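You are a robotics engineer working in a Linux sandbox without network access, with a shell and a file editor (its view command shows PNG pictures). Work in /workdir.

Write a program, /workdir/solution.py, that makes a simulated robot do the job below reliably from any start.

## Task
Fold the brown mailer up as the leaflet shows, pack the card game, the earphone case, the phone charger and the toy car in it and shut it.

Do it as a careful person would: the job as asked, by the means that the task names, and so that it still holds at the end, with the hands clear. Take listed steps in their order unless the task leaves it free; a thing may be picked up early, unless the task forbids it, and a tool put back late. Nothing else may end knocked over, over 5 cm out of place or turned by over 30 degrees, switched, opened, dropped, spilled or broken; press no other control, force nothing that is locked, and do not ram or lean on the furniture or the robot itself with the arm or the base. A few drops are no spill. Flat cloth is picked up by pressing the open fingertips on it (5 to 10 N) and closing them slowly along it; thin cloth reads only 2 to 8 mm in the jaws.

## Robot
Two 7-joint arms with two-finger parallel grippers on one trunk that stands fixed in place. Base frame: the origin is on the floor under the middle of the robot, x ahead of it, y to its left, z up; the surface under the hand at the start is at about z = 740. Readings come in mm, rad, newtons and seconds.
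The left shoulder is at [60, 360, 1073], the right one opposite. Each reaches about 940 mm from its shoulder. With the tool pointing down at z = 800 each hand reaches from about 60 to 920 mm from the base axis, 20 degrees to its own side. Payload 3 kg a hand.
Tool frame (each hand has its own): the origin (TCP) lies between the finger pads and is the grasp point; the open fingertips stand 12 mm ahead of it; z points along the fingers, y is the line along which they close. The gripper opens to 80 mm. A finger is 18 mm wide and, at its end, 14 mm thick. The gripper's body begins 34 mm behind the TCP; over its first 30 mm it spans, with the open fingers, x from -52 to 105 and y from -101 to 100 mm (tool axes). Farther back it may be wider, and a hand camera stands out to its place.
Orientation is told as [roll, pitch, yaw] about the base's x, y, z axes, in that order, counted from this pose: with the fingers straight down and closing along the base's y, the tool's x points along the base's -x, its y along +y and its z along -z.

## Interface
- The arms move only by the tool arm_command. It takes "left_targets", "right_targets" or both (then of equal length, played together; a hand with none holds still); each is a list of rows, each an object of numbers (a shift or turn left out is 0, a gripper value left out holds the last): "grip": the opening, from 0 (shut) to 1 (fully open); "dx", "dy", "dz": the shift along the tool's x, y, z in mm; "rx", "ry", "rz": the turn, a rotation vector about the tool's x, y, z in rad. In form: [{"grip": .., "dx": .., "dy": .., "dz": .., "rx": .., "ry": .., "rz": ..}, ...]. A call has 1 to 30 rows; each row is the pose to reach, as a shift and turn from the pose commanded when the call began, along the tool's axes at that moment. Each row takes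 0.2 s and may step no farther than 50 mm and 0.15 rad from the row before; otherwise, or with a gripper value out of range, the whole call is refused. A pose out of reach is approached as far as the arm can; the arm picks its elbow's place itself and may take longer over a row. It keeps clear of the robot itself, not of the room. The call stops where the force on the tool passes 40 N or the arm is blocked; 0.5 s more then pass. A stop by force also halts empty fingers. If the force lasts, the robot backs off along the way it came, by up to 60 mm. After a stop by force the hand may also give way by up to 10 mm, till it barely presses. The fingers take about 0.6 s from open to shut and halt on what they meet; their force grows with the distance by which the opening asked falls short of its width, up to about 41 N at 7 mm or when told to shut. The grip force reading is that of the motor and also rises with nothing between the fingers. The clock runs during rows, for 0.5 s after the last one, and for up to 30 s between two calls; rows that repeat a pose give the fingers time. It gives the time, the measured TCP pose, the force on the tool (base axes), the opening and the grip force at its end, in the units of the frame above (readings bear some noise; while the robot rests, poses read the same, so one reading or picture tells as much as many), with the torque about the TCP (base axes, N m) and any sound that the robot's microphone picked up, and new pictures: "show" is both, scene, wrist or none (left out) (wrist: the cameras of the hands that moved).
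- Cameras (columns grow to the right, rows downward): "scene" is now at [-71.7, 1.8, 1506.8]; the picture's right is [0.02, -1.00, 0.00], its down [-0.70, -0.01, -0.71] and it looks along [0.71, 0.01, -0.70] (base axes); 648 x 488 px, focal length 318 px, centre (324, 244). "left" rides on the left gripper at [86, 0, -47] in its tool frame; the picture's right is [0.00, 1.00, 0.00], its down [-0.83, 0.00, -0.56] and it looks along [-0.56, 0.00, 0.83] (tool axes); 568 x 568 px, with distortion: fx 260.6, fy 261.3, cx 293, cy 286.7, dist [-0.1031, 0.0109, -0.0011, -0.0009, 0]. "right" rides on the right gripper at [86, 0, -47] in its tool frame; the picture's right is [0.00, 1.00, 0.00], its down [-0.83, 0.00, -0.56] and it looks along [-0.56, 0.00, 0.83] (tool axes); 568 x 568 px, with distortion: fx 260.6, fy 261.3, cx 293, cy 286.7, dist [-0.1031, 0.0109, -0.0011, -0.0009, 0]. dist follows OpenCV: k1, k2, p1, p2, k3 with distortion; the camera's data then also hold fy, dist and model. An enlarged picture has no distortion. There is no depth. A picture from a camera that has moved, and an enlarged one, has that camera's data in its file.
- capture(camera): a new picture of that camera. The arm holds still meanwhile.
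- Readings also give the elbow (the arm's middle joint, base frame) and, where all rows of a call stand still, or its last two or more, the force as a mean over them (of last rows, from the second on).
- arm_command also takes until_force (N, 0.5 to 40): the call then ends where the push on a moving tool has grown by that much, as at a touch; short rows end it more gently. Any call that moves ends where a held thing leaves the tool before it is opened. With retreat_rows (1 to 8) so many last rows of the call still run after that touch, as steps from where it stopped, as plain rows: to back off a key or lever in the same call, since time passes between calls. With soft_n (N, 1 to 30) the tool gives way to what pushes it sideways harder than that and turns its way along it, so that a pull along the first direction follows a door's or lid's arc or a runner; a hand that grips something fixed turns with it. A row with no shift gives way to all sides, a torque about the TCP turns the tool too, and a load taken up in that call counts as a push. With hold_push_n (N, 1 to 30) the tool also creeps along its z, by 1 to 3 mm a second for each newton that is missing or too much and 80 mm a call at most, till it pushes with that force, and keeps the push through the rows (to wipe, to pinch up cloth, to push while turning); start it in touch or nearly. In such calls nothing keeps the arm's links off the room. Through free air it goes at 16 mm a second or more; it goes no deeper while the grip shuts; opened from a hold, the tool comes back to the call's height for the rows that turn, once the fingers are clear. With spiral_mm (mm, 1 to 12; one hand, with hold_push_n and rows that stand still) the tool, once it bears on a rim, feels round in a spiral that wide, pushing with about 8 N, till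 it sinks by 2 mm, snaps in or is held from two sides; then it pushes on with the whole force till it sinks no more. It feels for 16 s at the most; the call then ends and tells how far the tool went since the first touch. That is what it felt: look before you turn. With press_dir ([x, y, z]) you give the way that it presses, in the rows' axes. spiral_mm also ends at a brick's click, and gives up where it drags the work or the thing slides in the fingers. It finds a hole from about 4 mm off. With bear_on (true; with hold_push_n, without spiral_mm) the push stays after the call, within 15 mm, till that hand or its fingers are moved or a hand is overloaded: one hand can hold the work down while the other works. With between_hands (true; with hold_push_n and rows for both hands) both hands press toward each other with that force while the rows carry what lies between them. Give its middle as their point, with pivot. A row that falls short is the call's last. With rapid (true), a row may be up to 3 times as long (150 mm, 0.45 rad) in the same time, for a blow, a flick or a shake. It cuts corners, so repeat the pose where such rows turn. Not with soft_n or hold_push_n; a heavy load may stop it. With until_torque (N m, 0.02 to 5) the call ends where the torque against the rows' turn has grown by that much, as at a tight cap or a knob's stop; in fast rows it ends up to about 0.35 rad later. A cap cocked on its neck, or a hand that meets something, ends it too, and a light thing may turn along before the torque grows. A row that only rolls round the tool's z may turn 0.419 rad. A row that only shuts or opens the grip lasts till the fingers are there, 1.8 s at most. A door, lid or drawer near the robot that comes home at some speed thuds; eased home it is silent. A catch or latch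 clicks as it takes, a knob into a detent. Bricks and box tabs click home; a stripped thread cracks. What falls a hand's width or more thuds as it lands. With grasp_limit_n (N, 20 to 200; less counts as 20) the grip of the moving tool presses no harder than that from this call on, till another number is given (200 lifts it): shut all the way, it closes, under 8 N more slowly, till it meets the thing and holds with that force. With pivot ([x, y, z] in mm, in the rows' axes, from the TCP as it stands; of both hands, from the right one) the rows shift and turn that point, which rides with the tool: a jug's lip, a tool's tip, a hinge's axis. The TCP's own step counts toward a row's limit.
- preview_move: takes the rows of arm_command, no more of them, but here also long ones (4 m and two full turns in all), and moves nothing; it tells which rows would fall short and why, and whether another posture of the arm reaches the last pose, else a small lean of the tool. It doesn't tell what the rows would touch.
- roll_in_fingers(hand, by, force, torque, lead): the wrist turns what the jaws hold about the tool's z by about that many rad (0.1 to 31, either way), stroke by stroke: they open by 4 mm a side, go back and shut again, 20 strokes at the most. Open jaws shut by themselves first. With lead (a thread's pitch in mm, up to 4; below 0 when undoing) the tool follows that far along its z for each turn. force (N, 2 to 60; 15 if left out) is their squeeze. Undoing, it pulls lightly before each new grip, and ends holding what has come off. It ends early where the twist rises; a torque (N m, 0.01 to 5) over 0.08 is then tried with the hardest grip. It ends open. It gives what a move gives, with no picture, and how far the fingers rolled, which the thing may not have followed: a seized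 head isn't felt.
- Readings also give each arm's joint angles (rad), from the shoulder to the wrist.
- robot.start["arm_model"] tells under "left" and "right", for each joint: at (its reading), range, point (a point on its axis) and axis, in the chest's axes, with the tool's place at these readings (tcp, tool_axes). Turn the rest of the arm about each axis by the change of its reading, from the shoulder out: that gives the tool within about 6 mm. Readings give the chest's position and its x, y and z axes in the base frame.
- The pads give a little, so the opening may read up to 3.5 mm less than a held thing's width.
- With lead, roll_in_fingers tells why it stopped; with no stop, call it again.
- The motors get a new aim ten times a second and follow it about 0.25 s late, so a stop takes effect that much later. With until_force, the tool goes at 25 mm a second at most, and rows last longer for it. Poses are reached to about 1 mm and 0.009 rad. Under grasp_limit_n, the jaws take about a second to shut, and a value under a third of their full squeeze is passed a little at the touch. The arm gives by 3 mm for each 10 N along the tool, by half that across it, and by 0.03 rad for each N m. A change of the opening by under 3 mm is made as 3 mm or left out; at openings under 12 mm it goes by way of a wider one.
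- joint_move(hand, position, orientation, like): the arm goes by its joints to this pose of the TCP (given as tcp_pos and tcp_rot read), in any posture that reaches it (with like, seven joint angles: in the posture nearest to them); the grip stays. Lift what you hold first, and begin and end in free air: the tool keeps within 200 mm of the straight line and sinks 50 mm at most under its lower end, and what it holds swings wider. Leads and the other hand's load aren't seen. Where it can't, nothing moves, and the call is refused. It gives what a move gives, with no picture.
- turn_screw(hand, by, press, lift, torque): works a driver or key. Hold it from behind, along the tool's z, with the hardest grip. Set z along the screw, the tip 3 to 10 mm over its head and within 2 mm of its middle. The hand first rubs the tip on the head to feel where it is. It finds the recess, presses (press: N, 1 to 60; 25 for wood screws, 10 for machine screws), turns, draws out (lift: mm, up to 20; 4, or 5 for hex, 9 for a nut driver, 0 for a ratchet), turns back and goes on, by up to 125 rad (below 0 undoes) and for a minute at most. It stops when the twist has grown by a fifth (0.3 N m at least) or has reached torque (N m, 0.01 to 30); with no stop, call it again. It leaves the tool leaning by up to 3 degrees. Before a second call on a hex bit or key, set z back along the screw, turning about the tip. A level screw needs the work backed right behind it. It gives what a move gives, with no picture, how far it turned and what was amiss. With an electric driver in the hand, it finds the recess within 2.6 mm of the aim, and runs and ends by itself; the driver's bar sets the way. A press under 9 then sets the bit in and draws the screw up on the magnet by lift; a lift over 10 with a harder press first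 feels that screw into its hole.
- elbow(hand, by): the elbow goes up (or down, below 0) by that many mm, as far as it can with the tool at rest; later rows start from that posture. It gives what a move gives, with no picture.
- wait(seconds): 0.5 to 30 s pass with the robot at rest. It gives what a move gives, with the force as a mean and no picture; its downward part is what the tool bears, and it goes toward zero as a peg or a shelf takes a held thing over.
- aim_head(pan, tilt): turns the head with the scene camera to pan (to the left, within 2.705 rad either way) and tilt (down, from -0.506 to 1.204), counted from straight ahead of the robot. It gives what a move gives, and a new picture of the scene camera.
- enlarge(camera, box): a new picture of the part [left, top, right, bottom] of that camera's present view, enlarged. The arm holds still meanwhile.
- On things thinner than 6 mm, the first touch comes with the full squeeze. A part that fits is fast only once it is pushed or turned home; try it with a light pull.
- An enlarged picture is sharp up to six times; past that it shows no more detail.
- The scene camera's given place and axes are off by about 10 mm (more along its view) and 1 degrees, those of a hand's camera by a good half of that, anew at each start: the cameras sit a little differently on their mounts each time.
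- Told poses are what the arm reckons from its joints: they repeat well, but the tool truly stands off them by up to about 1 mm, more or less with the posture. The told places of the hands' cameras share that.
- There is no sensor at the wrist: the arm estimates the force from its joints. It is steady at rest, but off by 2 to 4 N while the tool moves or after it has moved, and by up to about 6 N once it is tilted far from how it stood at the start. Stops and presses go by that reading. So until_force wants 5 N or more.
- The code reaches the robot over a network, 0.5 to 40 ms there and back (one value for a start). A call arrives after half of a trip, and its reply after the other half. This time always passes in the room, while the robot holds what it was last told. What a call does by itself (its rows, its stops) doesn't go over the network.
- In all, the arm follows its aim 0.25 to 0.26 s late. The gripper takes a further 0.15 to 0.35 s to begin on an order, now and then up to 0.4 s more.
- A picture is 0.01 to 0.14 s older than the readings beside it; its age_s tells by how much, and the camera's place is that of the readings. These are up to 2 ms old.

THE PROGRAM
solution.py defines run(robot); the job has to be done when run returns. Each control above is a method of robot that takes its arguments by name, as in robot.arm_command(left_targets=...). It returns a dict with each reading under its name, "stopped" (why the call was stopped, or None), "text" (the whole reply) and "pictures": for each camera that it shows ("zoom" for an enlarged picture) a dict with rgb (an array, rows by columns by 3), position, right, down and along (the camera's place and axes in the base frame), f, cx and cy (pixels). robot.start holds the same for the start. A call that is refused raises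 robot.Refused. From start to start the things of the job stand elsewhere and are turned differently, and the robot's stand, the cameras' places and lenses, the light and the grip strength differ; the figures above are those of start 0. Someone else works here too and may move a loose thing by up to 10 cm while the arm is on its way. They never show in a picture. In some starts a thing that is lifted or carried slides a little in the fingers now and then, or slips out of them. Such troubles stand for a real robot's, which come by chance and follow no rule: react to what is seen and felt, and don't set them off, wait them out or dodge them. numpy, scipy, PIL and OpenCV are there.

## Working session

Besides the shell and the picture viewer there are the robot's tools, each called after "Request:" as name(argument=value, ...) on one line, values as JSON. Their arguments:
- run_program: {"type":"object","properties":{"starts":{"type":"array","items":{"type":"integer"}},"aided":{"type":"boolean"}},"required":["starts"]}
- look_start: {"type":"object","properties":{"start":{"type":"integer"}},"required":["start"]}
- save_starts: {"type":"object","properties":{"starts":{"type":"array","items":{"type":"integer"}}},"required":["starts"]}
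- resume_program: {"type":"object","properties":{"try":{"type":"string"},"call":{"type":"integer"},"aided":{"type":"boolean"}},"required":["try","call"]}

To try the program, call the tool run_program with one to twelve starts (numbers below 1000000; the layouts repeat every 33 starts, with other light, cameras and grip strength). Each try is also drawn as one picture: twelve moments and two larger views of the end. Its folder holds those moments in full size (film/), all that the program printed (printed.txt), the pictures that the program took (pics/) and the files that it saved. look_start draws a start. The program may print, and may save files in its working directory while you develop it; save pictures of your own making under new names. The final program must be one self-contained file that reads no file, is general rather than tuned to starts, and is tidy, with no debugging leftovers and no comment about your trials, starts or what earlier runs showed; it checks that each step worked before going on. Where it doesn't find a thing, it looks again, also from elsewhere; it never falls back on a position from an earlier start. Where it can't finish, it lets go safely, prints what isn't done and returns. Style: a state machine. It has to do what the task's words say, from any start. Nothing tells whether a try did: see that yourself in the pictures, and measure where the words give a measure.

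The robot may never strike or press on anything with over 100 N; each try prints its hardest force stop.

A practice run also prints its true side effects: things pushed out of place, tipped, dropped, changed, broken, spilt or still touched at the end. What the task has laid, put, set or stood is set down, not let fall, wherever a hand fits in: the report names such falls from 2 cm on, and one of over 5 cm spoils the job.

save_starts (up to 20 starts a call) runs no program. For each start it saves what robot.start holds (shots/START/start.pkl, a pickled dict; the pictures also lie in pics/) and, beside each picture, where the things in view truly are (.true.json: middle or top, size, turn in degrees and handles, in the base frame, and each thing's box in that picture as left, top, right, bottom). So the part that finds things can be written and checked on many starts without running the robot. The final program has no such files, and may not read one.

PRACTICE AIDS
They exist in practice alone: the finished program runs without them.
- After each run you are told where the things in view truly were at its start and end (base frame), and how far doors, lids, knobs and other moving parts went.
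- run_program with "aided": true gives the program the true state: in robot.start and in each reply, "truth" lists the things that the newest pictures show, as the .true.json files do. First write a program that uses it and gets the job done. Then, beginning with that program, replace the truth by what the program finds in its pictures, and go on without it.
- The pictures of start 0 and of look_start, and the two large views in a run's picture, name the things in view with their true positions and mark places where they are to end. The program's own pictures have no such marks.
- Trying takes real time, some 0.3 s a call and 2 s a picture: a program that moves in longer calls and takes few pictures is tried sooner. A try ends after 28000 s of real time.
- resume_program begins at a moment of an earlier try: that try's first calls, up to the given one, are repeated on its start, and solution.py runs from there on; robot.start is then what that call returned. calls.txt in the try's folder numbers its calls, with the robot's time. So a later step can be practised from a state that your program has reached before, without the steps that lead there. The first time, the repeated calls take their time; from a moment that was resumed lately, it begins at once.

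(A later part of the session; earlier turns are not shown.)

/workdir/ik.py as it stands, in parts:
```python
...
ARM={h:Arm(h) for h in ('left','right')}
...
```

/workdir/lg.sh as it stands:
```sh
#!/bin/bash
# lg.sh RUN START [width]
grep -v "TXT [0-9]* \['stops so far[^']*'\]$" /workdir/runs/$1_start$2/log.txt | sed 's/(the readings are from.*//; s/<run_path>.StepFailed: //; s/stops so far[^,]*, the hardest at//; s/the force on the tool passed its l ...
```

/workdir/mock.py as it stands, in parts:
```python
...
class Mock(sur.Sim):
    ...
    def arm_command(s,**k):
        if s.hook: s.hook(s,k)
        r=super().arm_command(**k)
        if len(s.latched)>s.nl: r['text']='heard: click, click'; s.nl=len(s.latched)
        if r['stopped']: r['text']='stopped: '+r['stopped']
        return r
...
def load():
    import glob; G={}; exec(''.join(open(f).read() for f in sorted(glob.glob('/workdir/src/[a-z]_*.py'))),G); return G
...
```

```bash
cd /workdir && cat ik.py; cat clr.py | head -40; python - <<'E'
import pickle,numpy as np
for i,L in enumerate(pickle.load(open('lay.pkl','rb'))): print(i,np.round(L['m']),round(L['edge']),np.round(L['tray']))
E
```

```text
import numpy as np,pickle
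from scipy.spatial.transform import Rotation as Rot
AM=pickle.load(open('/workdir/shots/0/start.pkl','rb'))['arm_model']
CH=np.array([0,0,1073.])
def rot(ax,a):
    a=np.asarray(a,float); return Rot.from_rotvec(a.reshape(-1,1)*ax).as_matrix().reshape(a.shape+(3,3))
class Arm:
    def __init__(s,h):
        m=AM[h]; at=np.array(m['at']); s.lim=np.array(m['range']); P=np.array(m['point']); A=np.array(m['axis']); A/=np.linalg.norm(A,axis=1)[:,None]
        tcp=np.array(m['tcp']); Rt=np.array(m['tool_axes']).T
        for i in range(7):
            R=rot(A[i],-at[i]); c=P[i].copy()
            P[i+1:]=(P[i+1:]-c)@R.T+c; A[i+1:]=A[i+1:]@R.T; tcp=R@(tcp-c)+c; Rt=R@Rt
        s.P=P+CH; s.A=A; s.tcp=tcp+CH; u,_,v=np.linalg.svd(Rt); s.Rt=u@v
    def fk(s,q):
        R=np.eye(3); t=np.zeros(3); pts=[]; axs=[]
        for i in range(7):
            pts.append(R@s.P[i]+t); axs.append(R@s.A[i]); Ri=rot(s.A[i],q[i]); t=t+R@(s.P[i]-Ri@s.P[i]); R=R@Ri
        return R@s.tcp+t,R@s.Rt,np.array(pts),np.array(axs)
    def jac(s,q):
        p,R,pts,ax=s.fk(q); return p,R,np.vstack([np.cross(ax,p-pts).T/300,ax.T]),pts
    def track(s,q,p,R,it=6,home=None,gain=.0):
        for _ in range(it):
            p0,R0,J,pts=s.jac(q); e=np.r_[(p-p0)/300,Rot.from_matrix(R@R0.T).as_rotvec()]
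            if np.abs(e).max()<3e-4 and _>0: break
            mar=np.minimum(q-s.lim[:,0],s.lim[:,1]-q); w=np.clip(mar/.35,.02,1)
            Jw=J*w; Ji=w[:,None]*(Jw.T@np.linalg.inv(Jw@Jw.T+1e-4*np.eye(6)))
            push=np.where(q-s.lim[:,0]<s.lim[:,1]-q,1,-1)*np.clip(1-mar/.4,0,1)*.1
            if home is not None: push=push+gain*(home-q)
            dq=Ji@e+(np.eye(7)-np.linalg.pinv(J)@J)@push; dq*=min(1,.25/np.abs(dq).max()) if np.abs(dq).max()>0 else 1
            q=np.clip(q+dq,s.lim[:,0],s.lim[:,1])
        p0,R0,pts,_=s.fk(q); return q,np.linalg.norm(p-p0),Rot.from_matrix(R@R0.T).magnitude(),pts
    def solve(s,p,R,n=72):
        """all postures, sampled over joint 7: rows q, and elbow points"""
        q7=np.linspace(*s.lim[6],n); A,P=s.A,s.P; S=P[0]; W0=P[4]
        G=R@s.Rt.T; t=p-G@s.tcp; R7=rot(A[6],-q7); R6=G@R7
        W=(R7@(W0-P[6])+P[6])@G.T+t; d=np.linalg.norm(W-S,axis=1)
        a=S-P[3]; b=W0-P[3]; la,lb=np.linalg.norm(a),np.linalg.norm(b); c=(la*la+lb*lb-d*d)/(2*la*lb); ok=abs(c)<1
        a0=np.arctan2(np.cross(b,a)@A[3],a@b)%(2*np.pi); q4=a0-np.arccos(np.clip(c,-1,1))
        R4=rot(A[3],q4); v=np.einsum('nji,j->ni',R4,a)-b; v/=np.linalg.norm(v,axis=1)[:,None]
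        u=np.einsum('nji,nj->ni',R6,S-W)/d[:,None]
        al=v@A[4]; be=u@A[5]; g2=1-al*al-be*be; ok&=g2>0; out=[]
        ang=lambda ax,x,y:np.arctan2(np.cross(x,y)@ax,(x*y).sum(1)-(x@ax)*(y@ax))
        for sg in (1,-1):
            z=al[:,None]*A[4]+be[:,None]*A[5]+sg*np.sqrt(np.clip(g2,0,1))[:,None]*np.cross(A[4],A[5])
            q6=ang(A[5],u,z); q5=ang(A[4],z,v); q6=(q6+1.5)%(2*np.pi)-1.5
            R3=R6@rot(A[5],-q6)@rot(A[4],-q5)@R4.transpose(0,2,1)
            z3=R3@A[2]; E=S+R3@(P[3]-S)
            for s2 in (1,-1):
                q2=s2*np.arccos(np.clip(z3@A[2],-1,1)); R2=rot(A[1],q2); q1=ang(A[0],R2@A[2],z3)
                q3=ang(A[2],np.tile(A[1],(n,1)),(R2.transpose(0,2,1)@rot(A[0],-q1)@R3)@A[1])
                out.append(np.c_[q1,q2,q3,q4,q5,q6,q7,E][ok])
        out=np.vstack(out); return out[:,:7],out[:,7:]
    def margin(s,p,R):
        q,E=s.solve(p,R)
        if not len(q): return -1,None
        m=np.minimum(q-s.lim[:,0],s.lim[:,1]-q); m[:,3]=np.minimum(q[:,3]-.62,m[:,3]*2); m=m.min(1)
        side=np.sign(s.P[0,1]); nat=(abs(q[:,4])<1.9)&(abs(q[:,2])<1.9)&(E[:,2]>1060)&(side*E[:,1]>100)
        m=np.where(nat,m,-.9); k=m.argmax(); return m[k],q[k]
ARM={h:Arm(h) for h in ('left','right')}
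if __name__=='__main__':
    np.set_printoptions(precision=2,suppress=True,linewidth=200)
    for h,a in ARM.items():
        print(a.P,a.A,a.tcp,a.Rt); q=np.array([.5,.4,-.2,2.4,1.2,.5,-2.3]); p,R,pts,_=a.fk(q); print(p,pts[3])
        Q,E=a.solve(p,R); k=np.abs(Q-q).sum(1).argmin(); print(Q[k],E[k],a.fk(Q[k])[0],a.margin(p,R))
"""hand-to-hand clearance of a choreography"""
from sur import *; from cho import *; import cho
S=Sim(pose=(5000,0,0)); m,d=S.m,S.d
G={h:[g for g in range(m.ngeom) if m.geom(g).name.startswith(h+'.')] for h in ('left','right')}
from scipy.spatial import cKDTree,ConvexHull
def cloud():
    out=[]; nm=[]; p0,Q0=S.pose('left'); rng=np.random.default_rng(0)
    for g in G['left']:
        pts=S.hulls()[g][0]; pts=((pts@d.geom_xmat[g].reshape(3,3).T+d.geom_xpos[g])*1e3-p0)@Q0
        for t in pts[ConvexHull(pts).simplices]:
            n=int(max(np.linalg.norm(t-np.roll(t,1,0),axis=1))/5)+1
            q=np.array([(t[0]*i+t[1]*j+t[2]*(n-i-j))/n for i in range(n+1) for j in range(n+1-i)]); out.append(q); nm+=[m.geom(g).name[5:]]*len(q)
    out=np.vstack(out); _,k=np.unique((out/5).round(),axis=0,return_index=True); return out[k],np.array(nm)[k]
CL,NM=cloud(); FG=np.array([n[:3] in ('pad','tip','fin') for n in NM])*np.sign(CL[:,1])
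def dist(L,R):
    A,B=[(CL+np.outer(FG,[0,((g or 0)-80)/2,0]))@Q.T+p for p,Q,g in (L,R)]
    dd,k=cKDTree(A).query(B,distance_upper_bound=120); i=dd.argmin()
    return (dd[i],NM[k[i]]+'/'+NM[i]) if dd[i]<120 else (120,'')
class Clr:
    def __init__(s,**k): s.c=dict({'left':P((-400,0,200),T(0),0),'right':P((400,0,200),T(180),0)},**k); s.heard=[]; s.best=(999,'')
    def move(s,step=0,turn=0,until_force=0,**k):
        s.heard.append(1)
        for i in range(max(map(len,k.values()))):
            new=dict(s.c)
            for h in k:
                w=k[h][min(i,len(k[h])-1)]; new[h]=(w[0],w[1],s.c[h][2] if w[2] is None else w[2])
            for f in (.33,.66,1):
                mix=lambda h:(s.c[h][0]*(1-f)+new[h][0]*f,s.c[h][1]@rv(Rot.from_matrix(s.c[h][1].T@new[h][1]).as_rotvec()*f),new[h][2])
                s.best=min(s.best,dist(mix('left'),mix('right'))+(i,))
            s.c=new
    def see(s,t,**k): print('%-9s %4.0f'%(t,s.best[0]),*s.best[1:]); s.best=(999,'')
    def wait(s,*a): pass
    locate=wait
    def here(s,h,g=None): return s.c[h][:2]+(g,)
if __name__=='__main__':
    b=Clr(); fold_front(b); fold_back(b)
    for s,x in ((-1,68),(1,58)):
        b=Clr(); g=take(b,s,x); fold_ears(b,s); fold_side(b,s,g)
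    print(dist(holder(1,90,0,0,58),side_pose(1,strip_point(90,158,42),-10,30,0)))
    b=Clr(); fold_wings(b); fold_tuck(b)
0 [711. 263.  32.] 526 [ 690. -213.  -29.]
1 [ 601.  210. -100.] 426 [ 652. -155.  118.]
2 [654. 127. -40.] 427 [ 653. -224.   45.]
3 [608.  56.   3.] 428 [ 709. -308. -146.]
4 [656. 186.  12.] 426 [ 706. -169.  136.]
5 [606. 231. -96.] 427 [ 641. -105.  -93.]
6 [687.  45.  35.] 478 [ 712. -252.  -41.]
7 [697. 344. -26.] 528 [792.  26.  76.]
8 [651. 183.  38.] 477 [ 657. -140. -131.]
9 [640. 240. -19.] 477 [746. -96.  81.]
10 [678. 263.  11.] 474 [670.  -5. 155.]
11 [615. 218. -11.] 428 [ 729. -232.   42.]
12 [547. 221. -98.] 428 [ 646. -122.   98.]
13 [619. 233. -99.] 474 [ 626. -131.  134.]
14 [544. 226. -76.] 428 [ 611. -185.  -37.]
15 [569. 243. -57.] 428 [ 596. -165.   -5.]
16 [562. 345. -93.] 415 [646.  -3.  19.]
17 [599. 222. -44.] 428 [ 733. -180. -171.]
18 [639. 239. -70.] 414 [ 712. -144. -145.]
19 [589. 134.  39.] 425 [ 603. -225.  -10.]
```

```bash
cd /workdir && for s in 2 6 7; do echo == $s; ./lg.sh 038 $s 170 | grep -A5 "^BACK" | head -6; n=$(grep " back " runs/038_start$s/states.txt | head -1 | cut -d' ' -f1); awk -v n=$n '$1>n+2 && $1<=n+8' runs/038_start$s/moves.txt | cut -c1-170; done; grep -n "TXT 52" runs/038_start1/log.txt | cut -c1-600; sed -n 50,60p runs/038_start1/calls.txt | cut -c1-250; ls runs/038_start1/film | head -20
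```

```text
== 2
BACK  #32 t47
      TXT 38 [' 48 N', 'stopped in row 4 (left hand):  at 48 N 
    FAILED a hand was stopped: stopped in row 4 (left hand):  at 48 N 
    failed #39 t66 g10/50 Lbaea=-10 back=139 front=83 lid=-17 Rbaea=-10 x=472 y=139
    look #45 t73 LOST 0.01 cpu0.7 Lbaea=-10 back=75 front=82 lid=-16 x=487 y=70 yaw=9 | ERR -21.3 82.5 -9.8 Lbaea=10 Lfrea=-14 back=-75 lid=16 x=-21 y=83 yaw=-10
    OVERRIDE
35 58.3 l [403.9 235.6 785. ] F[ 1.  4. -0.] g0 q[ 1.7 -1.2 -2.2  2.8 -0.5  0.1 -1.8] r [511.9 137.5 758.2] F[-4. -3. 23.] g50 q[ 0.2  0.9  0.5  1.9 -0.4  0.2 -0.6]
36 60.8 l [456.7 194.  781.5] F[-4. 10.  6.] g0 q[ 2.1 -0.8 -2.2  2.6 -0.3  0.1 -1.5] r [514.8 134.5 758.4] F[ 4. -5. 20.] g50 q[ 0.2  1.   0.6  1.9 -0.4  0.1 -0.7]
37 64.7 l [457.8 185.5 776.2] F[1. 2. 8.] g0 q[ 2.2 -0.8 -2.2  2.6 -0.3  0.1 -1.5] r [508.  -35.2 864.1] F[ 2. -0.  1.] g50 q[-0.5  0.6  1.   2.4 -0.4  0.3 -0.8]
38 66.1 l [457.6 178.4 777.8] F[1. 0. 3.] g10 q[ 2.7 -0.5 -2.4  2.6 -0.2  0.1 -1.2] r [508.6 -37.3 863.7] F[ 1. -1. -0.] g50 q[-0.5  0.6  1.   2.4 -0.4  0.3 -0.8]
40 68.5 l [458.  199.3 832.3] F[-0. -0. -1.] g22 q[ 2.3 -0.4 -2.1  2.7 -0.1  0.2 -1.3] r [508.2 -35.9 863.9] F[1. 1. 1.] g50 q[-0.5  0.6  1.   2.4 -0.4  0.3 -0.8]
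== 6
BACK  #32 t48
    look #44 t86 ok 0.64 cpu0.3 lid=-9 back=91 Lbaea=-26 Rbaea=-26 front=82 x=521 y=139 yaw=5 | ERR 0.7 0.7 -0.2 Rfrea=-4
LEFT_SIDE  #44 t86
    station [571.8 100.  -95. ] tray [ 710. -252.  136.]
    look #54 t106 ok 0.92 cpu0.1 lid=-9 back=91 Lbaea=-26 Rbaea=-26 front=82 x=571 y=101 yaw=-95 | ERR 1.3 0.9 0.1 
    fold_ears #63 t133 g30/3 lid=-11 back=89 Lbaea=88 Rbaea=-26 Lfrea=88 front=90 x=572 y=102 yaw=-95
35 59.3 l [450.4 229.6 784.6] F[ 1.  8. -1.] g0 q[-0.8  0.6  0.8  2.6  1.5  0.6 -3.1] r [564.7 136.8 757.3] F[-1. -3. 16.] g50 q[ 0.4  0.9  0.4  1.7  0.1  0.3 -1.2]
36 61.9 l [506.3 191.1 781. ] F[-4.  9.  6.] g0 q[-0.4  0.5  0.7  2.4  1.1  0.3 -2.4] r [566.3 135.  757.7] F[ 2. -5. 18.] g50 q[ 0.3  1.   0.5  1.7  0.2  0.3 -1.2]
37 65.5 l [508.6 183.  776.3] F[2. 2. 7.] g0 q[-0.4  0.6  0.7  2.4  1.1  0.3 -2.4] r [570.8 -35.3 864.5] F[-0.  0. -1.] g50 q[-0.1  0.5  0.7  2.1  0.2  0.4 -1.4]
38 66.8 l [510.  176.1 776.2] F[-8. 11. 30.] g0 q[ 0.1  0.4  0.3  2.4  0.7  0.2 -1.8] r [570.6 -34.7 864.9] F[1. 1. 0.] g50 q[-0.1  0.5  0.7  2.1  0.2  0.4 -1.4]
39 79.3 l [510.2 172.  769.8] F[ 2.  1. 11.] g0 q[ 0.1  0.5  0.3  2.4  0.7  0.2 -1.8] r [571.1 -34.7 864.6] F[1. 1. 0.] g50 q[-0.1  0.5  0.7  2.1  0.2  0.4 -1.4]
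40 82.5 l [497.3 379.1 814. ] F[1. 0. 1.] g0 q[-0.7  0.4  0.5  2.5  0.8  0.7 -2.5] r [571.1 -34.9 864.7] F[1. 0. 0.] g50 q[-0.1  0.5  0.7  2.1  0.2  0.4 -1.4]
== 7
BACK  #50 t68
    look #62 t104 ok 0.61 cpu0.3 front=81 Lbaea=-18 back=88 lid=-6 Rbaea=-18 x=569 y=248 yaw=4 | ERR 1.0 0.2 0.6 lid=-6
LEFT_SIDE  #62 t104
    station [ 601.2   70.  -100. ] tray [794.  28.  76.]
    look #72 t125 ok 0.75 cpu0.2 front=81 Lbaea=-18 back=88 lid=-6 Rbaea=-18 x=602 y=71 yaw=-100 | ERR 0.5 -0.1 0.2 
    fold_ears #81 t151 g30/3 Lfrea=88 front=90 Lbaea=88 back=88 lid=-6 Rbaea=-18 x=602 y=72 yaw=-100
53 78.7 l [497.9 343.9 784.9] F[ 0.  4. -4.] g0 q[-0.2  0.5 -0.   2.4  1.3  1.1 -3. ] r [609.4 249.5 758. ] F[-3. -3. 13.] g50 q[ 0.5  1.3  0.6  1.  -0.3  0.6 -0.8]
54 81.2 l [553.2 304.6 782.3] F[-7.  7.  6.] g0 q[-0.   0.5 -0.   2.3  1.1  0.7 -2.5] r [612.4 246.3 758.5] F[ 1. -4. 14.] g50 q[ 0.4  1.3  0.6  1.1 -0.3  0.5 -0.9]
55 84.8 l [554.5 295.5 775.9] F[-1.  2.  4.] g0 q[ 0.   0.5 -0.   2.3  1.1  0.7 -2.5] r [612.1  76.9 864.5] F[-1. -0.  0.] g50 q[-0.1  0.8  0.7  1.8 -0.3  0.5 -0.9]
56 86.1 l [555.6 289.3 775.9] F[-5. 10. 23.] g0 q[ 0.3  0.5 -0.1  2.3  0.9  0.4 -2.2] r [611.7  77.1 865.3] F[-1. -0. -0.] g50 q[-0.   0.8  0.7  1.8 -0.3  0.5 -0.9]
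57 98.6 l [556.1 285.6 771. ] F[ 0.  2. 12.] g0 q[ 0.3  0.5 -0.1  2.3  0.9  0.4 -2.2] r [611.9  77.1 865.1] F[-1. -0. -0.] g50 q[-0.   0.8  0.7  1.8 -0.3  0.5 -0.9]
58 101.7 l [549.3 492.1 813.9] F[-1.  1. -2.] g0 q[-0.2  0.5 -0.2  2.1  0.8  1.  -2.6] r [612.2  77.2 864.9] F[-2. -0.  0.] g50 q[-0.   0.8  0.7  1.8 -0.3  0.5 -0.9]
10:      TXT 52 ['stops so far: 1, the hardest at 45 N', 'stopped in row 4 (left hand): the force on the tool passed its limit at 45 N (the readings are from after the stop); the commanded pose is now the measured one']
50 83.0 s arm_command
51 86.6 s arm_command
52 88.1 s arm_command
53 88.1 s enlarge
54 90.5 s arm_command
55 92.8 s arm_command
56 94.9 s arm_command
57 94.9 s capture
58 94.9 s capture
59 95.7 s enlarge
60 100.7 s arm_command
00_0s.png
01_6s.png
02_19s.png
03_33s.png
04_45s.png
05_63s.png
06_80s.png
07_93s.png
08_107s.png
09_121s.png
10_145s.png
11_154s.png
```

```bash
cd /workdir; ./lg.sh 038 16 260 | head -14; head -14 runs/038_start16/moves.txt | cut -c1-180; echo; ./lg.sh 038 9 200 | head -12; awk '$1>=24 && $1<=30' runs/038_start9/moves.txt | cut -c1-180; for s in 2 6 7; do n=$(grep " front " runs/038_start$s/states.txt | head -1 | cut -d' ' -f1); awk -v n=$n '$1>n && $1<=n+3' runs/038_start$s/moves.txt | cut -c1-170; done
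```

```text
SURVEY  #0 t0
ALIGN  #8 t5 edge [427.   0.] tray [646.  -8.  20.]
      TXT 13 ['left hand out of reach, : row 3 (row 3: joint 6, 7 at its end ; short by 33.0 mm and 0.105 rad)']
    FAILED a hand was stopped: the left hand fell short
    failed #15 t22 g80/80 x=509 y=249 yaw=-36
      TXT 16 ['left hand out of reach, : row 4 (row 4: joint 6, 7 at its end ; short by 9.0 mm and 0.0 rad)']
      TXT 18 ['left hand out of reach, : row 1 (row 1: joint 6, 7 at its end ; short by 31.0 mm and 0.105 rad)']
    FAILED a hand was stopped: the left hand fell short
    failed #19 t26 g80/80 x=509 y=249 yaw=-36
      TXT 20 ['left hand out of reach, : row 4 (row 4: joint 6, 7 at its end ; short by 9.0 mm and 0.0 rad)']
      TXT 22 ['left hand out of reach, : row 1 (row 1: joint 6, 7 at its end ; short by 29.0 mm and 0.105 rad)']
    FAILED a hand was stopped: the left hand fell short
    failed #23 t30 g80/80 x=509 y=249 yaw=-36
      TXT 24 ['left hand out of reach, : row 4 (row 4: joint 6, 7 at its end ; short by 9.0 mm and 0.0 rad)']
2 1.9 l [499.3 405.6 992. ] F[1. 0. 1.] g80 q[-0.1 -0.2 -0.   2.5 -0.   0.8 -0.1] r [500.1 135.4 992. ] F[ 2. -1.  1.] g80 q[ 0.7  0.4  0.2  1.7 -0.1  1.   0.9]
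5 5.2 l [610.5 527.7 951.2] F[ 1. -1. -1.] g80 q[-0.2  0.3 -0.1  2.   0.3  0.9 -2.1] r [610.  182.  951.8] F[2. 1. 0.] g80 q[ 0.4  0.8  0.4  1.3 -0.2  1.  -0.7]
9 9.3 l [649.1 410.  758.4] F[ 0. -1.  8.] g0 q[-0.2  0.7  0.1  2.1  0.7  0.1 -2.9] r [549.6 237.4 757.9] F[-0. -3.  4.] g0 q[ 0.9  1.2  0.1  1.1 -0.5  0.9  0.2]
10 17.3 l [485.8 399.8 758.6] F[-0.  6.  7.] g0 q[ 1.   0.7 -0.7  2.5  2.   0.2 -2.7] r [561.8 214.4 757.9] F[2. 0. 6.] g0 q[ 0.7  1.   0.2  1.4 -0.6  0.5 -0.7]
11 19.6 l [495.2 329.9 758.4] F[-0.  5.  7.] g0 q[ 0.6  0.6 -0.2  2.3  2.1 -0.1 -2.8] r [595.2 156.4 758. ] F[0. 2. 4.] g0 q[ 0.5  1.   0.3  1.5 -0.7  0.4 -0.9]
12 20.9 l [496.6 328.2 826. ] F[ 0.  2. -0.] g0 q[ 0.2  0.4  0.1  2.3  2.2 -0.4 -3. ] r [596.2 154.8 825.5] F[2. 1. 0.] g0 q[ 0.5  0.8  0.3  1.6 -0.6  0.5 -0.9]
13 22.4 l [504.3 358.5 884.8] F[-0.  1. -1.] g80 q[-0.7  0.4  0.9  2.2  2.4 -0.6 -3.7] r [558.4 134.6 913.4] F[-0.  0.  1.] g80 q[ 0.4  0.6  0.5  1.8 -0.4  0.6 -0.8]
16 23.7 l [501.1 357.8 890.6] F[-0.  1.  1.] g80 q[-0.7  0.4  0.9  2.2  2.4 -0.6 -3.7] r [558.1 134.2 913.6] F[ 1. -0.  0.] g80 q[ 0.4  0.6  0.5  1.8 -0.4  0.6 -0.8]
17 25.6 l [501.4 357.7 890.6] F[0. 1. 0.] g80 q[-0.7  0.4  0.9  2.2  2.4 -0.6 -3.7] r [550.1 123.7 972.1] F[ 4.  0. -0.] g80 q[ 0.3  0.5  0.5  1.8 -0.3  0.7 -0.9]
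18 26.4 l [500.8 359.4 892.2] F[ 0.  1. -0.] g80 q[-0.7  0.4  0.9  2.2  2.4 -0.6 -3.7] r [542.3 121.1 980.2] F[2. 1. 1.] g80 q[ 0.3  0.5  0.5  1.8 -0.2  0.7 -0.8]
20 27.7 l [498.8 358.9 898.5] F[1. 1. 0.] g80 q[-0.7  0.4  0.9  2.2  2.4 -0.6 -3.7] r [542.3 120.9 980. ] F[2. 0. 1.] g80 q[ 0.3  0.5  0.5  1.8 -0.2  0.7 -0.8]
21 28.8 l [498.9 358.7 898.3] F[1. 1. 0.] g80 q[-0.7  0.4  0.9  2.2  2.4 -0.6 -3.7] r [542.5 121.1 980.1] F[3. 0. 1.] g80 q[ 0.3  0.5  0.5  1.8 -0.2  0.7 -0.8]
22 29.5 l [498.8 360.  899. ] F[1. 1. 0.] g80 q[-0.8  0.4  1.   2.2  2.4 -0.6 -3.7] r [537.4 119.1 985.3] F[ 2. -0.  0.] g80 q[ 0.3  0.4  0.5  1.8 -0.2  0.8 -0.8]
24 30.9 l [495.8 359.  904.6] F[ 1.  1. -2.] g80 q[-0.8  0.4  1.   2.2  2.4 -0.6 -3.7] r [536.7 119.3 985.2] F[ 2. -1. -0.] g80 q[ 0.3  0.4  0.5  1.8 -0.2  0.8 -0.8]

SURVEY  #0 t0
ALIGN  #8 t6 edge [480.   0.] tray [746. -96.  80.]
    look #16 t18 ok 0.61 cpu0.1 x=519 y=157 | ERR 1.1 -0.3 0.3 
    look #23 t26 ok 0.62 cpu0.1 x=513 y=151 | ERR 0.9 -0.1 0.2 
FRONT  #23 t26
      TXT 25 [' 40 N', 'stopped in row 9 (left hand):  at 40 N 
    FAILED a hand was stopped: stopped in row 9 (left hand):  at 40 N 
    failed #26 t32 g50/0 front=42 x=514 y=153
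    look #32 t40 ok 0.61 cpu0.1 front=25 x=516 y=164 | ERR 0.9 -0.3 0.5 
FRONT  #32 t40
    look #41 t59 ok 0.70 cpu1.3 front=27 x=540 y=216 yaw=-18 | ERR 1.2 -0.2 -0.2 
    FAILED the front wall does not stay up
24 30.3 l [565.4 170.1 757.7] F[-6.  0. 20.] g50 q[ 0.9  0.7 -0.6  2.2  1.4  0.8 -2.4] r [444.8  23.6 725.1] F[-0.  0.  1.] g0 q[ 0.1  0.9  0.6  2.3  0.1 -0.3 -1.3]
25 32.5 l [567.2 171.8 759.2] F[-0.  2.  4.] g50 q[ 0.9  0.7 -0.6  2.1  1.4  0.8 -2.4] r [444.1  48.1 777.8] F[-2. -1. -0.] g0 q[ 0.1  0.7  0.7  2.4  0.2 -0.2 -1.2]
27 35.7 l [565.2 196.8 811.6] F[-3. -1. -2.] g62 q[ 0.9  0.5 -0.7  2.2  1.3  0.8 -2.3] r [444.1  48.6 777.7] F[-1.  2.  0.] g0 q[ 0.1  0.7  0.7  2.4  0.2 -0.2 -1.2]
28 38.0 l [565.3 196.9 811.3] F[-2. -0. -2.] g62 q[ 0.9  0.5 -0.7  2.2  1.3  0.8 -2.3] r [439.4  18.3 828.7] F[ 0.  1. -0.] g12 q[-0.1  0.6  0.8  2.5  0.1 -0.1 -1.2]
29 40.1 l [ 520.7  359.4 1009. ] F[ 0. -1.  0.] g80 q[ 0.9 -0.3 -1.   2.4 -0.1  0.9 -1.5] r [ 520.3   52.5 1001.6] F[-1.  0.  0.] g80 q[ 0.1  0.3  0.7  2.  -0.   0.8 -0.9]
24 32.0 l [517.5 169.9 757.9] F[-7.  1. 25.] g50 q[ 2.5 -0.8 -2.4  2.4 -0.4  0.1 -1.2] r [394.9  25.  724.9] F[-0. -1.  1.] g0 q[ 0.2  0.9  0.6  2.5  0.1 -0.5 -1.2]
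25 35.5 l [518.  170.5 757.8] F[-3.  2. 24.] g50 q[ 2.5 -0.8 -2.4  2.4 -0.4  0.1 -1.2] r [396.3 117.4 779.1] F[ -0. -11.   7.] g0 q[ 0.5  0.6  0.4  2.2  0.2  0.  -0.9]
26 42.1 l [518.2 170.7 757.8] F[-3.  3. 24.] g50 q[ 2.5 -0.8 -2.4  2.4 -0.4  0.1 -1.2] r [396.1 118.4 778.6] F[-1. -8.  6.] g0 q[ 0.5  0.6  0.4  2.2  0.2  0.  -0.9]
24 31.0 l [567.3 171.1 757.9] F[-4.  4. 21.] g50 q[-0.4  0.7  0.6  2.3  0.3  0.2 -1.7] r [451.4  19.8 725.3] F[1. 1. 2.] g0 q[-0.1  1.   0.9  2.2  0.9 -0.4 -2.2]
25 34.5 l [567.8 171.5 757.9] F[-4.  6. 23.] g50 q[-0.4  0.7  0.6  2.3  0.3  0.2 -1.7] r [448.4 111.3 779.8] F[-1. -8.  8.] g0 q[ 0.7  0.6  0.2  2.1  0.7  0.2 -1.5]
26 41.0 l [568.1 171.5 757.9] F[-2.  4. 21.] g50 q[-0.4  0.7  0.6  2.3  0.3  0.2 -1.7] r [448.5 112.2 779.2] F[-1. -6.  6.] g0 q[ 0.7  0.6  0.2  2.1  0.7  0.2 -1.5]
42 52.6 l [613.  280.6 757.5] F[-5.  1. 18.] g50 q[ 0.   0.6  0.1  2.1  0.9  0.6 -2.2] r [495.2 132.4 725.9] F[-0. -1.  0.] g0 q[ 0.3  1.   0.4  2.  -0.3 -0.1 -0.8]
43 56.1 l [614.1 282.  757.4] F[-2.  1. 18.] g50 q[ 0.   0.6  0.1  2.1  0.9  0.6 -2.3] r [494.4 225.2 781.1] F[-2. -8.  5.] g0 q[ 0.5  1.   0.5  1.6 -0.3  0.4 -0.7]
44 62.7 l [614.2 282.1 757.4] F[-2.  1. 18.] g50 q[ 0.   0.6  0.1  2.1  0.9  0.6 -2.3] r [494.4 225.7 780.7] F[-1. -6.  4.] g0 q[ 0.5  1.   0.5  1.6 -0.3  0.4 -0.7]
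```

```bash
cd /workdir && cat > mv.py <<'E'
import re,numpy as np
def moves(d):
    out=[]
    for l in open(f'/workdir/runs/{d}/moves.txt'):
        n=[float(x) for x in re.findall(r'-?\d+\.?\d*',l)]
        if len(n)==30: out.append(dict(n=int(n[0]),t=n[1],left=dict(p=np.array(n[2:5]),F=np.array(n[5:8]),g=n[8],q=np.array(n[9:16])),right=dict(p=np.array(n[16:19]),F=np.array(n[19:22]),g=n[22],q=np.array(n[23:30]))))
    return out
E
python - <<'E'
from mv import *
import ik
np.set_printoptions(precision=2,suppress=True,linewidth=200)
print(ik.ARM['left'].lim.T)
for s in (6,7):
    M=moves(f'038_start{s}')
    for h in ('left','right'):
        last=None; print(s,h)
        for m in M:
            a=m[h]
            if a['p'][2]>985 and (last is None or np.abs(a['q']-last).max()>0.55): print('  ',m['n'],a['p'].round(),a['q']); last=a['q']
        Q=np.array([m[h]['q'] for m in M]); print('   min',Q.min(0),'max',Q.max(0))
E
cat > solution.py <<'E'
import numpy as np
np.set_printoptions(precision=2,suppress=True,linewidth=200)
def show(r): print(r['time'],r['left_tcp_pos'],r['left_tcp_rot'],r['left_joint angles'],r['left_elbow'],[l for l in r['text'].split('\n') if not l.startswith(('left_','right_','chest','time','head'))])
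def run(robot):
    s=robot.start; show(s)
    for pos,rot,like in (([620,420,1040],[-0.2,0,-1.57],[-0.6,0.3,0.5,2.0,0,0.9,-1.7]),([620,380,1000],[-0.2,0,-1.57],[-0.9,0.4,0.9,2.0,-0.2,0.9,-1.5]),([620,380,1000],[-0.2,0,-1.57],[0,0.2,0,2.0,0.2,0.9,-1.6])):
        try: show(robot.joint_move(hand='left',position=pos,orientation=rot,like=like))
        except robot.Refused as e: print('refused',e)
        show(robot.arm_command(left_targets=[{'dz':5.0},{'dz':0.0}]))
E
```

```text
[[-2.86 -1.73 -2.86  0.1  -2.86 -0.58 -3.65]
 [ 2.86  1.73  2.86  3.04  2.86  3.12  2.08]]
6 left
   2 [517. 235. 992.] [ 0.2 -0.1  0.   2.4  0.   0.8  0.3]
   12 [ 520.  357. 1002.] [-0.7 -0.2  0.7  2.4  0.4  0.9 -1.9]
   72 [ 573.  252. 1001.] [ 0.5  0.  -0.3  2.3  0.3  0.9 -1.6]
   min [-0.9 -0.2 -0.5  2.  -0.5 -0.2 -3.2] max [0.7 1.  0.8 2.6 1.5 0.9 0.3]
6 right
   2 [518. -35. 992.] [ 0.2  0.1  0.4  2.1 -0.1  0.9  0.7]
   12 [ 519.   53. 1002.] [ 0.4  0.2  0.3  2.   0.1  0.8 -1. ]
   103 [ 562.   10. 1000.] [ 0.9  0.3 -0.3  2.   0.3  0.8 -1.2]
   108 [ 681. -250.  986.] [ 0.8  0.4 -0.7  1.8  0.3  1.  -0. ]
   151 [ 560.   10. 1002.] [ 0.9  0.3 -0.4  2.   0.4  0.8 -1.2]
   156 [ 681. -252.  987.] [ 0.9  0.4 -0.8  1.8  0.4  1.  -0.1]
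   184 [ 560.    8. 1002.] [ 1.   0.3 -0.5  2.   0.4  0.8 -1.2]
   189 [ 680. -252.  987.] [ 0.9  0.4 -0.8  1.8  0.4  1.  -0.1]
   209 [ 560.    9. 1002.] [ 1.   0.3 -0.4  2.   0.4  0.8 -1.2]
   214 [ 679. -253.  987.] [ 0.9  0.4 -0.8  1.9  0.4  1.  -0.1]
   223 [ 560.    8. 1001.] [ 1.   0.3 -0.4  2.   0.4  0.8 -1.2]
   228 [ 679. -253.  987.] [ 0.9  0.4 -0.8  1.9  0.4  1.  -0.1]
   min [-0.1  0.1 -0.8  1.2 -0.6 -0.4 -2.3] max [1.3 1.1 0.9 2.4 1.1 1.2 0.7]
7 left
   2 [522. 405. 992.] [-0.  -0.1 -0.1  2.5 -0.   0.8 -0.1]
   10 [ 632.  596. 1010.] [-0.3  0.3 -0.1  1.8  0.3  1.1 -2.1]
   13 [589. 405. 992.] [ 0.   0.  -0.1  2.2  0.   0.9 -0.1]
   24 [ 595.  492. 1002.] [-0.2  0.1 -0.1  2.1  0.3  1.  -2. ]
   69 [ 600.  219. 1002.] [-0.9  0.2  1.2  2.2  0.   0.8 -1.4]
   90 [ 602.  220. 1002.] [ 0.2  0.1  0.   2.1  0.3  0.9 -1.5]
   126 [752.  30. 985.] [ 0.4  0.8  0.   1.  -0.   1.3  0.4]
   187 [ 590.  483. 1001.] [-0.3  0.1  0.1  2.1  0.2  1.  -2. ]
   min [-0.9 -0.1 -0.3  0.5 -0.7 -0.2 -3. ] max [0.6 1.5 1.2 2.6 1.3 1.4 0.7]
7 right
   2 [522. 134. 992.] [ 0.6  0.5  0.2  1.6 -0.1  1.1  0.9]
   11 [ 616.  208. 1010.] [ 0.5  0.9  0.5  1.  -0.3  1.1 -0.7]
   13 [590. 135. 993.] [ 0.6  0.6  0.2  1.4 -0.1  1.2  0.8]
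   20 [ 572.  -22. 1002.] [-0.1  0.3  0.6  2.   0.   0.8 -1. ]
   24 [ 596.  187. 1002.] [ 0.4  0.8  0.6  1.3 -0.3  1.  -0.7]
   63 [ 540. -243. 1002.] [-0.6 -0.1  0.8  2.4  0.4  0.9 -1.7]
   69 [ 601.  -86. 1001.] [-0.4  0.3  0.9  2.  -0.1  0.8 -1.1]
   111 [ 602.  -84. 1001.] [ 0.7  0.2 -0.3  2.   0.3  0.9 -1.3]
   121 [ 592.  178. 1001.] [ 0.9  0.7 -0.2  1.3  0.3  1.  -1. ]
   125 [ 680. -354. 1001.] [ 0.4  0.3 -0.4  1.9  0.4  1.  -1.8]
   187 [ 590.  178. 1000.] [ 0.9  0.6 -0.2  1.4  0.3  1.  -1. ]
   191 [ 541. -212. 1001.] [ 0.6 -0.1 -0.3  2.4  0.2  0.8 -1.5]
   min [-0.6 -0.1 -0.6  1.  -0.7 -0.3 -2.6] max [1.1 1.3 1.  2.4 1.7 1.2 0.9]
```

Request:
resume_program(try="038_start16", call=13, aided=true)

```text
start 16: the program ran to its end; ended at 33 s after 6 calls; force stops 0; side effects: none; picture: runs/039_start16/film.png
truly, at the start (base frame, mm): brown mailer middle [562.0, 345.0, 741.0], turned -93.0 degrees; card game middle [669.0, 58.0, 753.0], turned 14.0 degrees; brown mailer inside top [566.0, 345.0, 743.0], turned -93.0 degrees; earphone case middle [594.0, 30.0, 755.0], turned 105.0 degrees; phone charger middle [621.0, -62.0, 755.0], turned 99.0 degrees; toy car middle [701.0, -39.0, 754.0], turned 115.0 degrees; brown mailer front wall middle [477.0, 350.0, 741.0], turned to 0.0 degrees (shut 90.0, open 0.0); brown mailer left front ear middle [485.0, 464.0, 741.0], turned to -0.0 degrees (shut 90.0, open 0.0); brown mailer left outer wall middle [569.0, 467.0, 741.0], turned to -0.0 degrees (shut 90.0, open 0.0); lost property tray middle [648.0, -4.0, 748.0], turned 19.0 degrees; brown mailer left wall top middle [571.0, 499.0, 741.0], turned to 0.0 degrees (shut 90.0, open 0.0); brown mailer right front ear middle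 [471.0, 235.0, 741.0], turned to -0.0 degrees (shut 90.0, open 0.0); brown mailer left inner wall middle [573.0, 531.0, 741.0], turned to 0.0 degrees (shut 90.0, open 0.0); brown mailer back wall middle [648.0, 340.0, 741.0], turned to -0.0 degrees (shut 90.0, open 0.0); brown mailer right outer wall middle [555.0, 223.0, 741.0], turned to -0.0 degrees (shut 90.0, open 0.0); brown mailer right inner wall middle [551.0, 159.0, 741.0], turned to 0.0 degrees (shut 90.0, open 0.0)
truly, at the end (base frame, mm): brown mailer middle [509.0, 249.0, 742.0], turned -36.0 degrees; card game middle [686.0, 29.0, 753.0], turned 9.0 degrees; brown mailer inside top [511.0, 252.0, 743.0], turned -36.0 degrees; earphone case middle [609.0, 7.0, 755.0], turned 100.0 degrees; phone charger middle [629.0, -87.0, 755.0], turned 94.0 degrees; toy car middle [711.0, -70.0, 754.0], turned 110.0 degrees; brown mailer right front ear middle [553.0, 113.0, 742.0], turned to 0.0 degrees (shut 90.0, open 0.0); brown mailer right outer wall middle [608.0, 177.0, 741.0], turned to -0.0 degrees (shut 90.0, open 0.0); brown mailer right wall top middle [635.0, 158.0, 742.0], turned to 0.0 degrees (shut 90.0, open 0.0); brown mailer right inner wall middle [660.0, 139.0, 742.0], turned to 0.0 degrees (shut 90.0, open 0.0); brown mailer front wall middle [459.0, 180.0, 742.0], turned to 0.1 degrees (shut 90.0, open 0.0); brown mailer right back ear middle [651.0, 250.0, 742.0], turned to 0.1 degrees (shut 90.0, open 0.0); brown mailer back wall middle [559.0, 318.0, 742.0], turned to 0.0 degrees (shut 90.0, open 0.0); lost property tray middle [660.0, -32.0, 748.0], turned 14.0 degrees; brown mailer lid middle [608.0, 386.0, 742.0], turned to 0.0 degrees (shut 90.0, open 0.0); brown mailer tuck flap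 middle [655.0, 451.0, 742.0], turned to 0.0 degrees (shut 90.0, open 0.0)
truly, parts that move: brown mailer front wall turns from 90 (shut) to 0 (open) degrees: 0 at the start, 0 to 0.1 on the way, 0.1 at the end; brown mailer left front ear turns from 90 (shut) to 0 (open) degrees: -0 at the start, -0 to -0 on the way, -0 at the end; brown mailer left outer wall turns from 90 (shut) to 0 (open) degrees: -0 at the start, -0 to -0 on the way, 0 at the end; brown mailer left wall top turns from 90 (shut) to 0 (open) degrees: 0 at the start, 0 to 0 on the way, -0 at the end; brown mailer right front ear turns from 90 (shut) to 0 (open) degrees: -0 at the start, -0 to -0 on the way, 0 at the end; brown mailer left inner wall turns from 90 (shut) to 0 (open) degrees: 0 at the start, 0 to 0 on the way, 0 at the end; brown mailer back wall turns from 90 (shut) to 0 (open) degrees: -0 at the start, -0 to -0 on the way, 0 at the end; brown mailer right outer wall turns from 90 (shut) to 0 (open) degrees: -0 at the start, -0 to -0 on the way, -0 at the end
22.4 [504.3, 358.5, 884.9] [0.201, -0.058, -1.232] [-0.668, 0.429, 0.867, 2.187, 2.426, -0.569, -3.658] [239.9, 421.9, 1337.9] ['left hand out of reach, approached as far as the arm can: row 3 (row 3: joint 6, 7 at its end (1 is at the shoulder); short by 33.0 mm and 0.105 rad)', "left joints allow a turn about the tool's z of: [0.0, -6.109]", "right joints allow a turn about the tool's z of: [3.665, -3.142]"]
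26.4 [619.6, 420.4, 1040.5] [-0.199, -0.004, -1.569] [-0.278, 0.188, 0.187, 1.873, -0.052, 1.281, -1.641] [198.2, 383.0, 1368.0] []
27.3 [620.6, 420.4, 1040.3] [-0.199, -0.004, -1.569] [-0.278, 0.192, 0.187, 1.871, -0.052, 1.281, -1.641] [199.1, 384.0, 1368.1] ["left joints allow a turn about the tool's z of: [1.92, -3.665]"]
29.1 [619.7, 379.6, 1000.3] [-0.201, 0.001, -1.569] [-0.805, 0.316, 0.836, 1.929, -0.244, 1.211, -1.428] [209.1, 425.9, 1355.9] []
30.0 [619.7, 379.7, 1000.1] [-0.201, 0.001, -1.569] [-0.803, 0.314, 0.833, 1.93, -0.243, 1.211, -1.429] [209.1, 425.9, 1355.9] ["left joints allow a turn about the tool's z of: [2.618, -3.665]"]
32.1 [620.1, 379.2, 1000.2] [-0.203, 0.001, -1.569] [-0.031, 0.222, 0.0, 1.932, -0.009, 1.189, -1.597] [210.1, 365.0, 1363.1] []
33.0 [620.0, 379.3, 1000.5] [-0.203, 0.003, -1.569] [-0.033, 0.222, 0.002, 1.932, -0.01, 1.19, -1.595] [210.1, 365.0, 1363.1] ["left joints allow a turn about the tool's z of: [2.094, -3.665]"]
```

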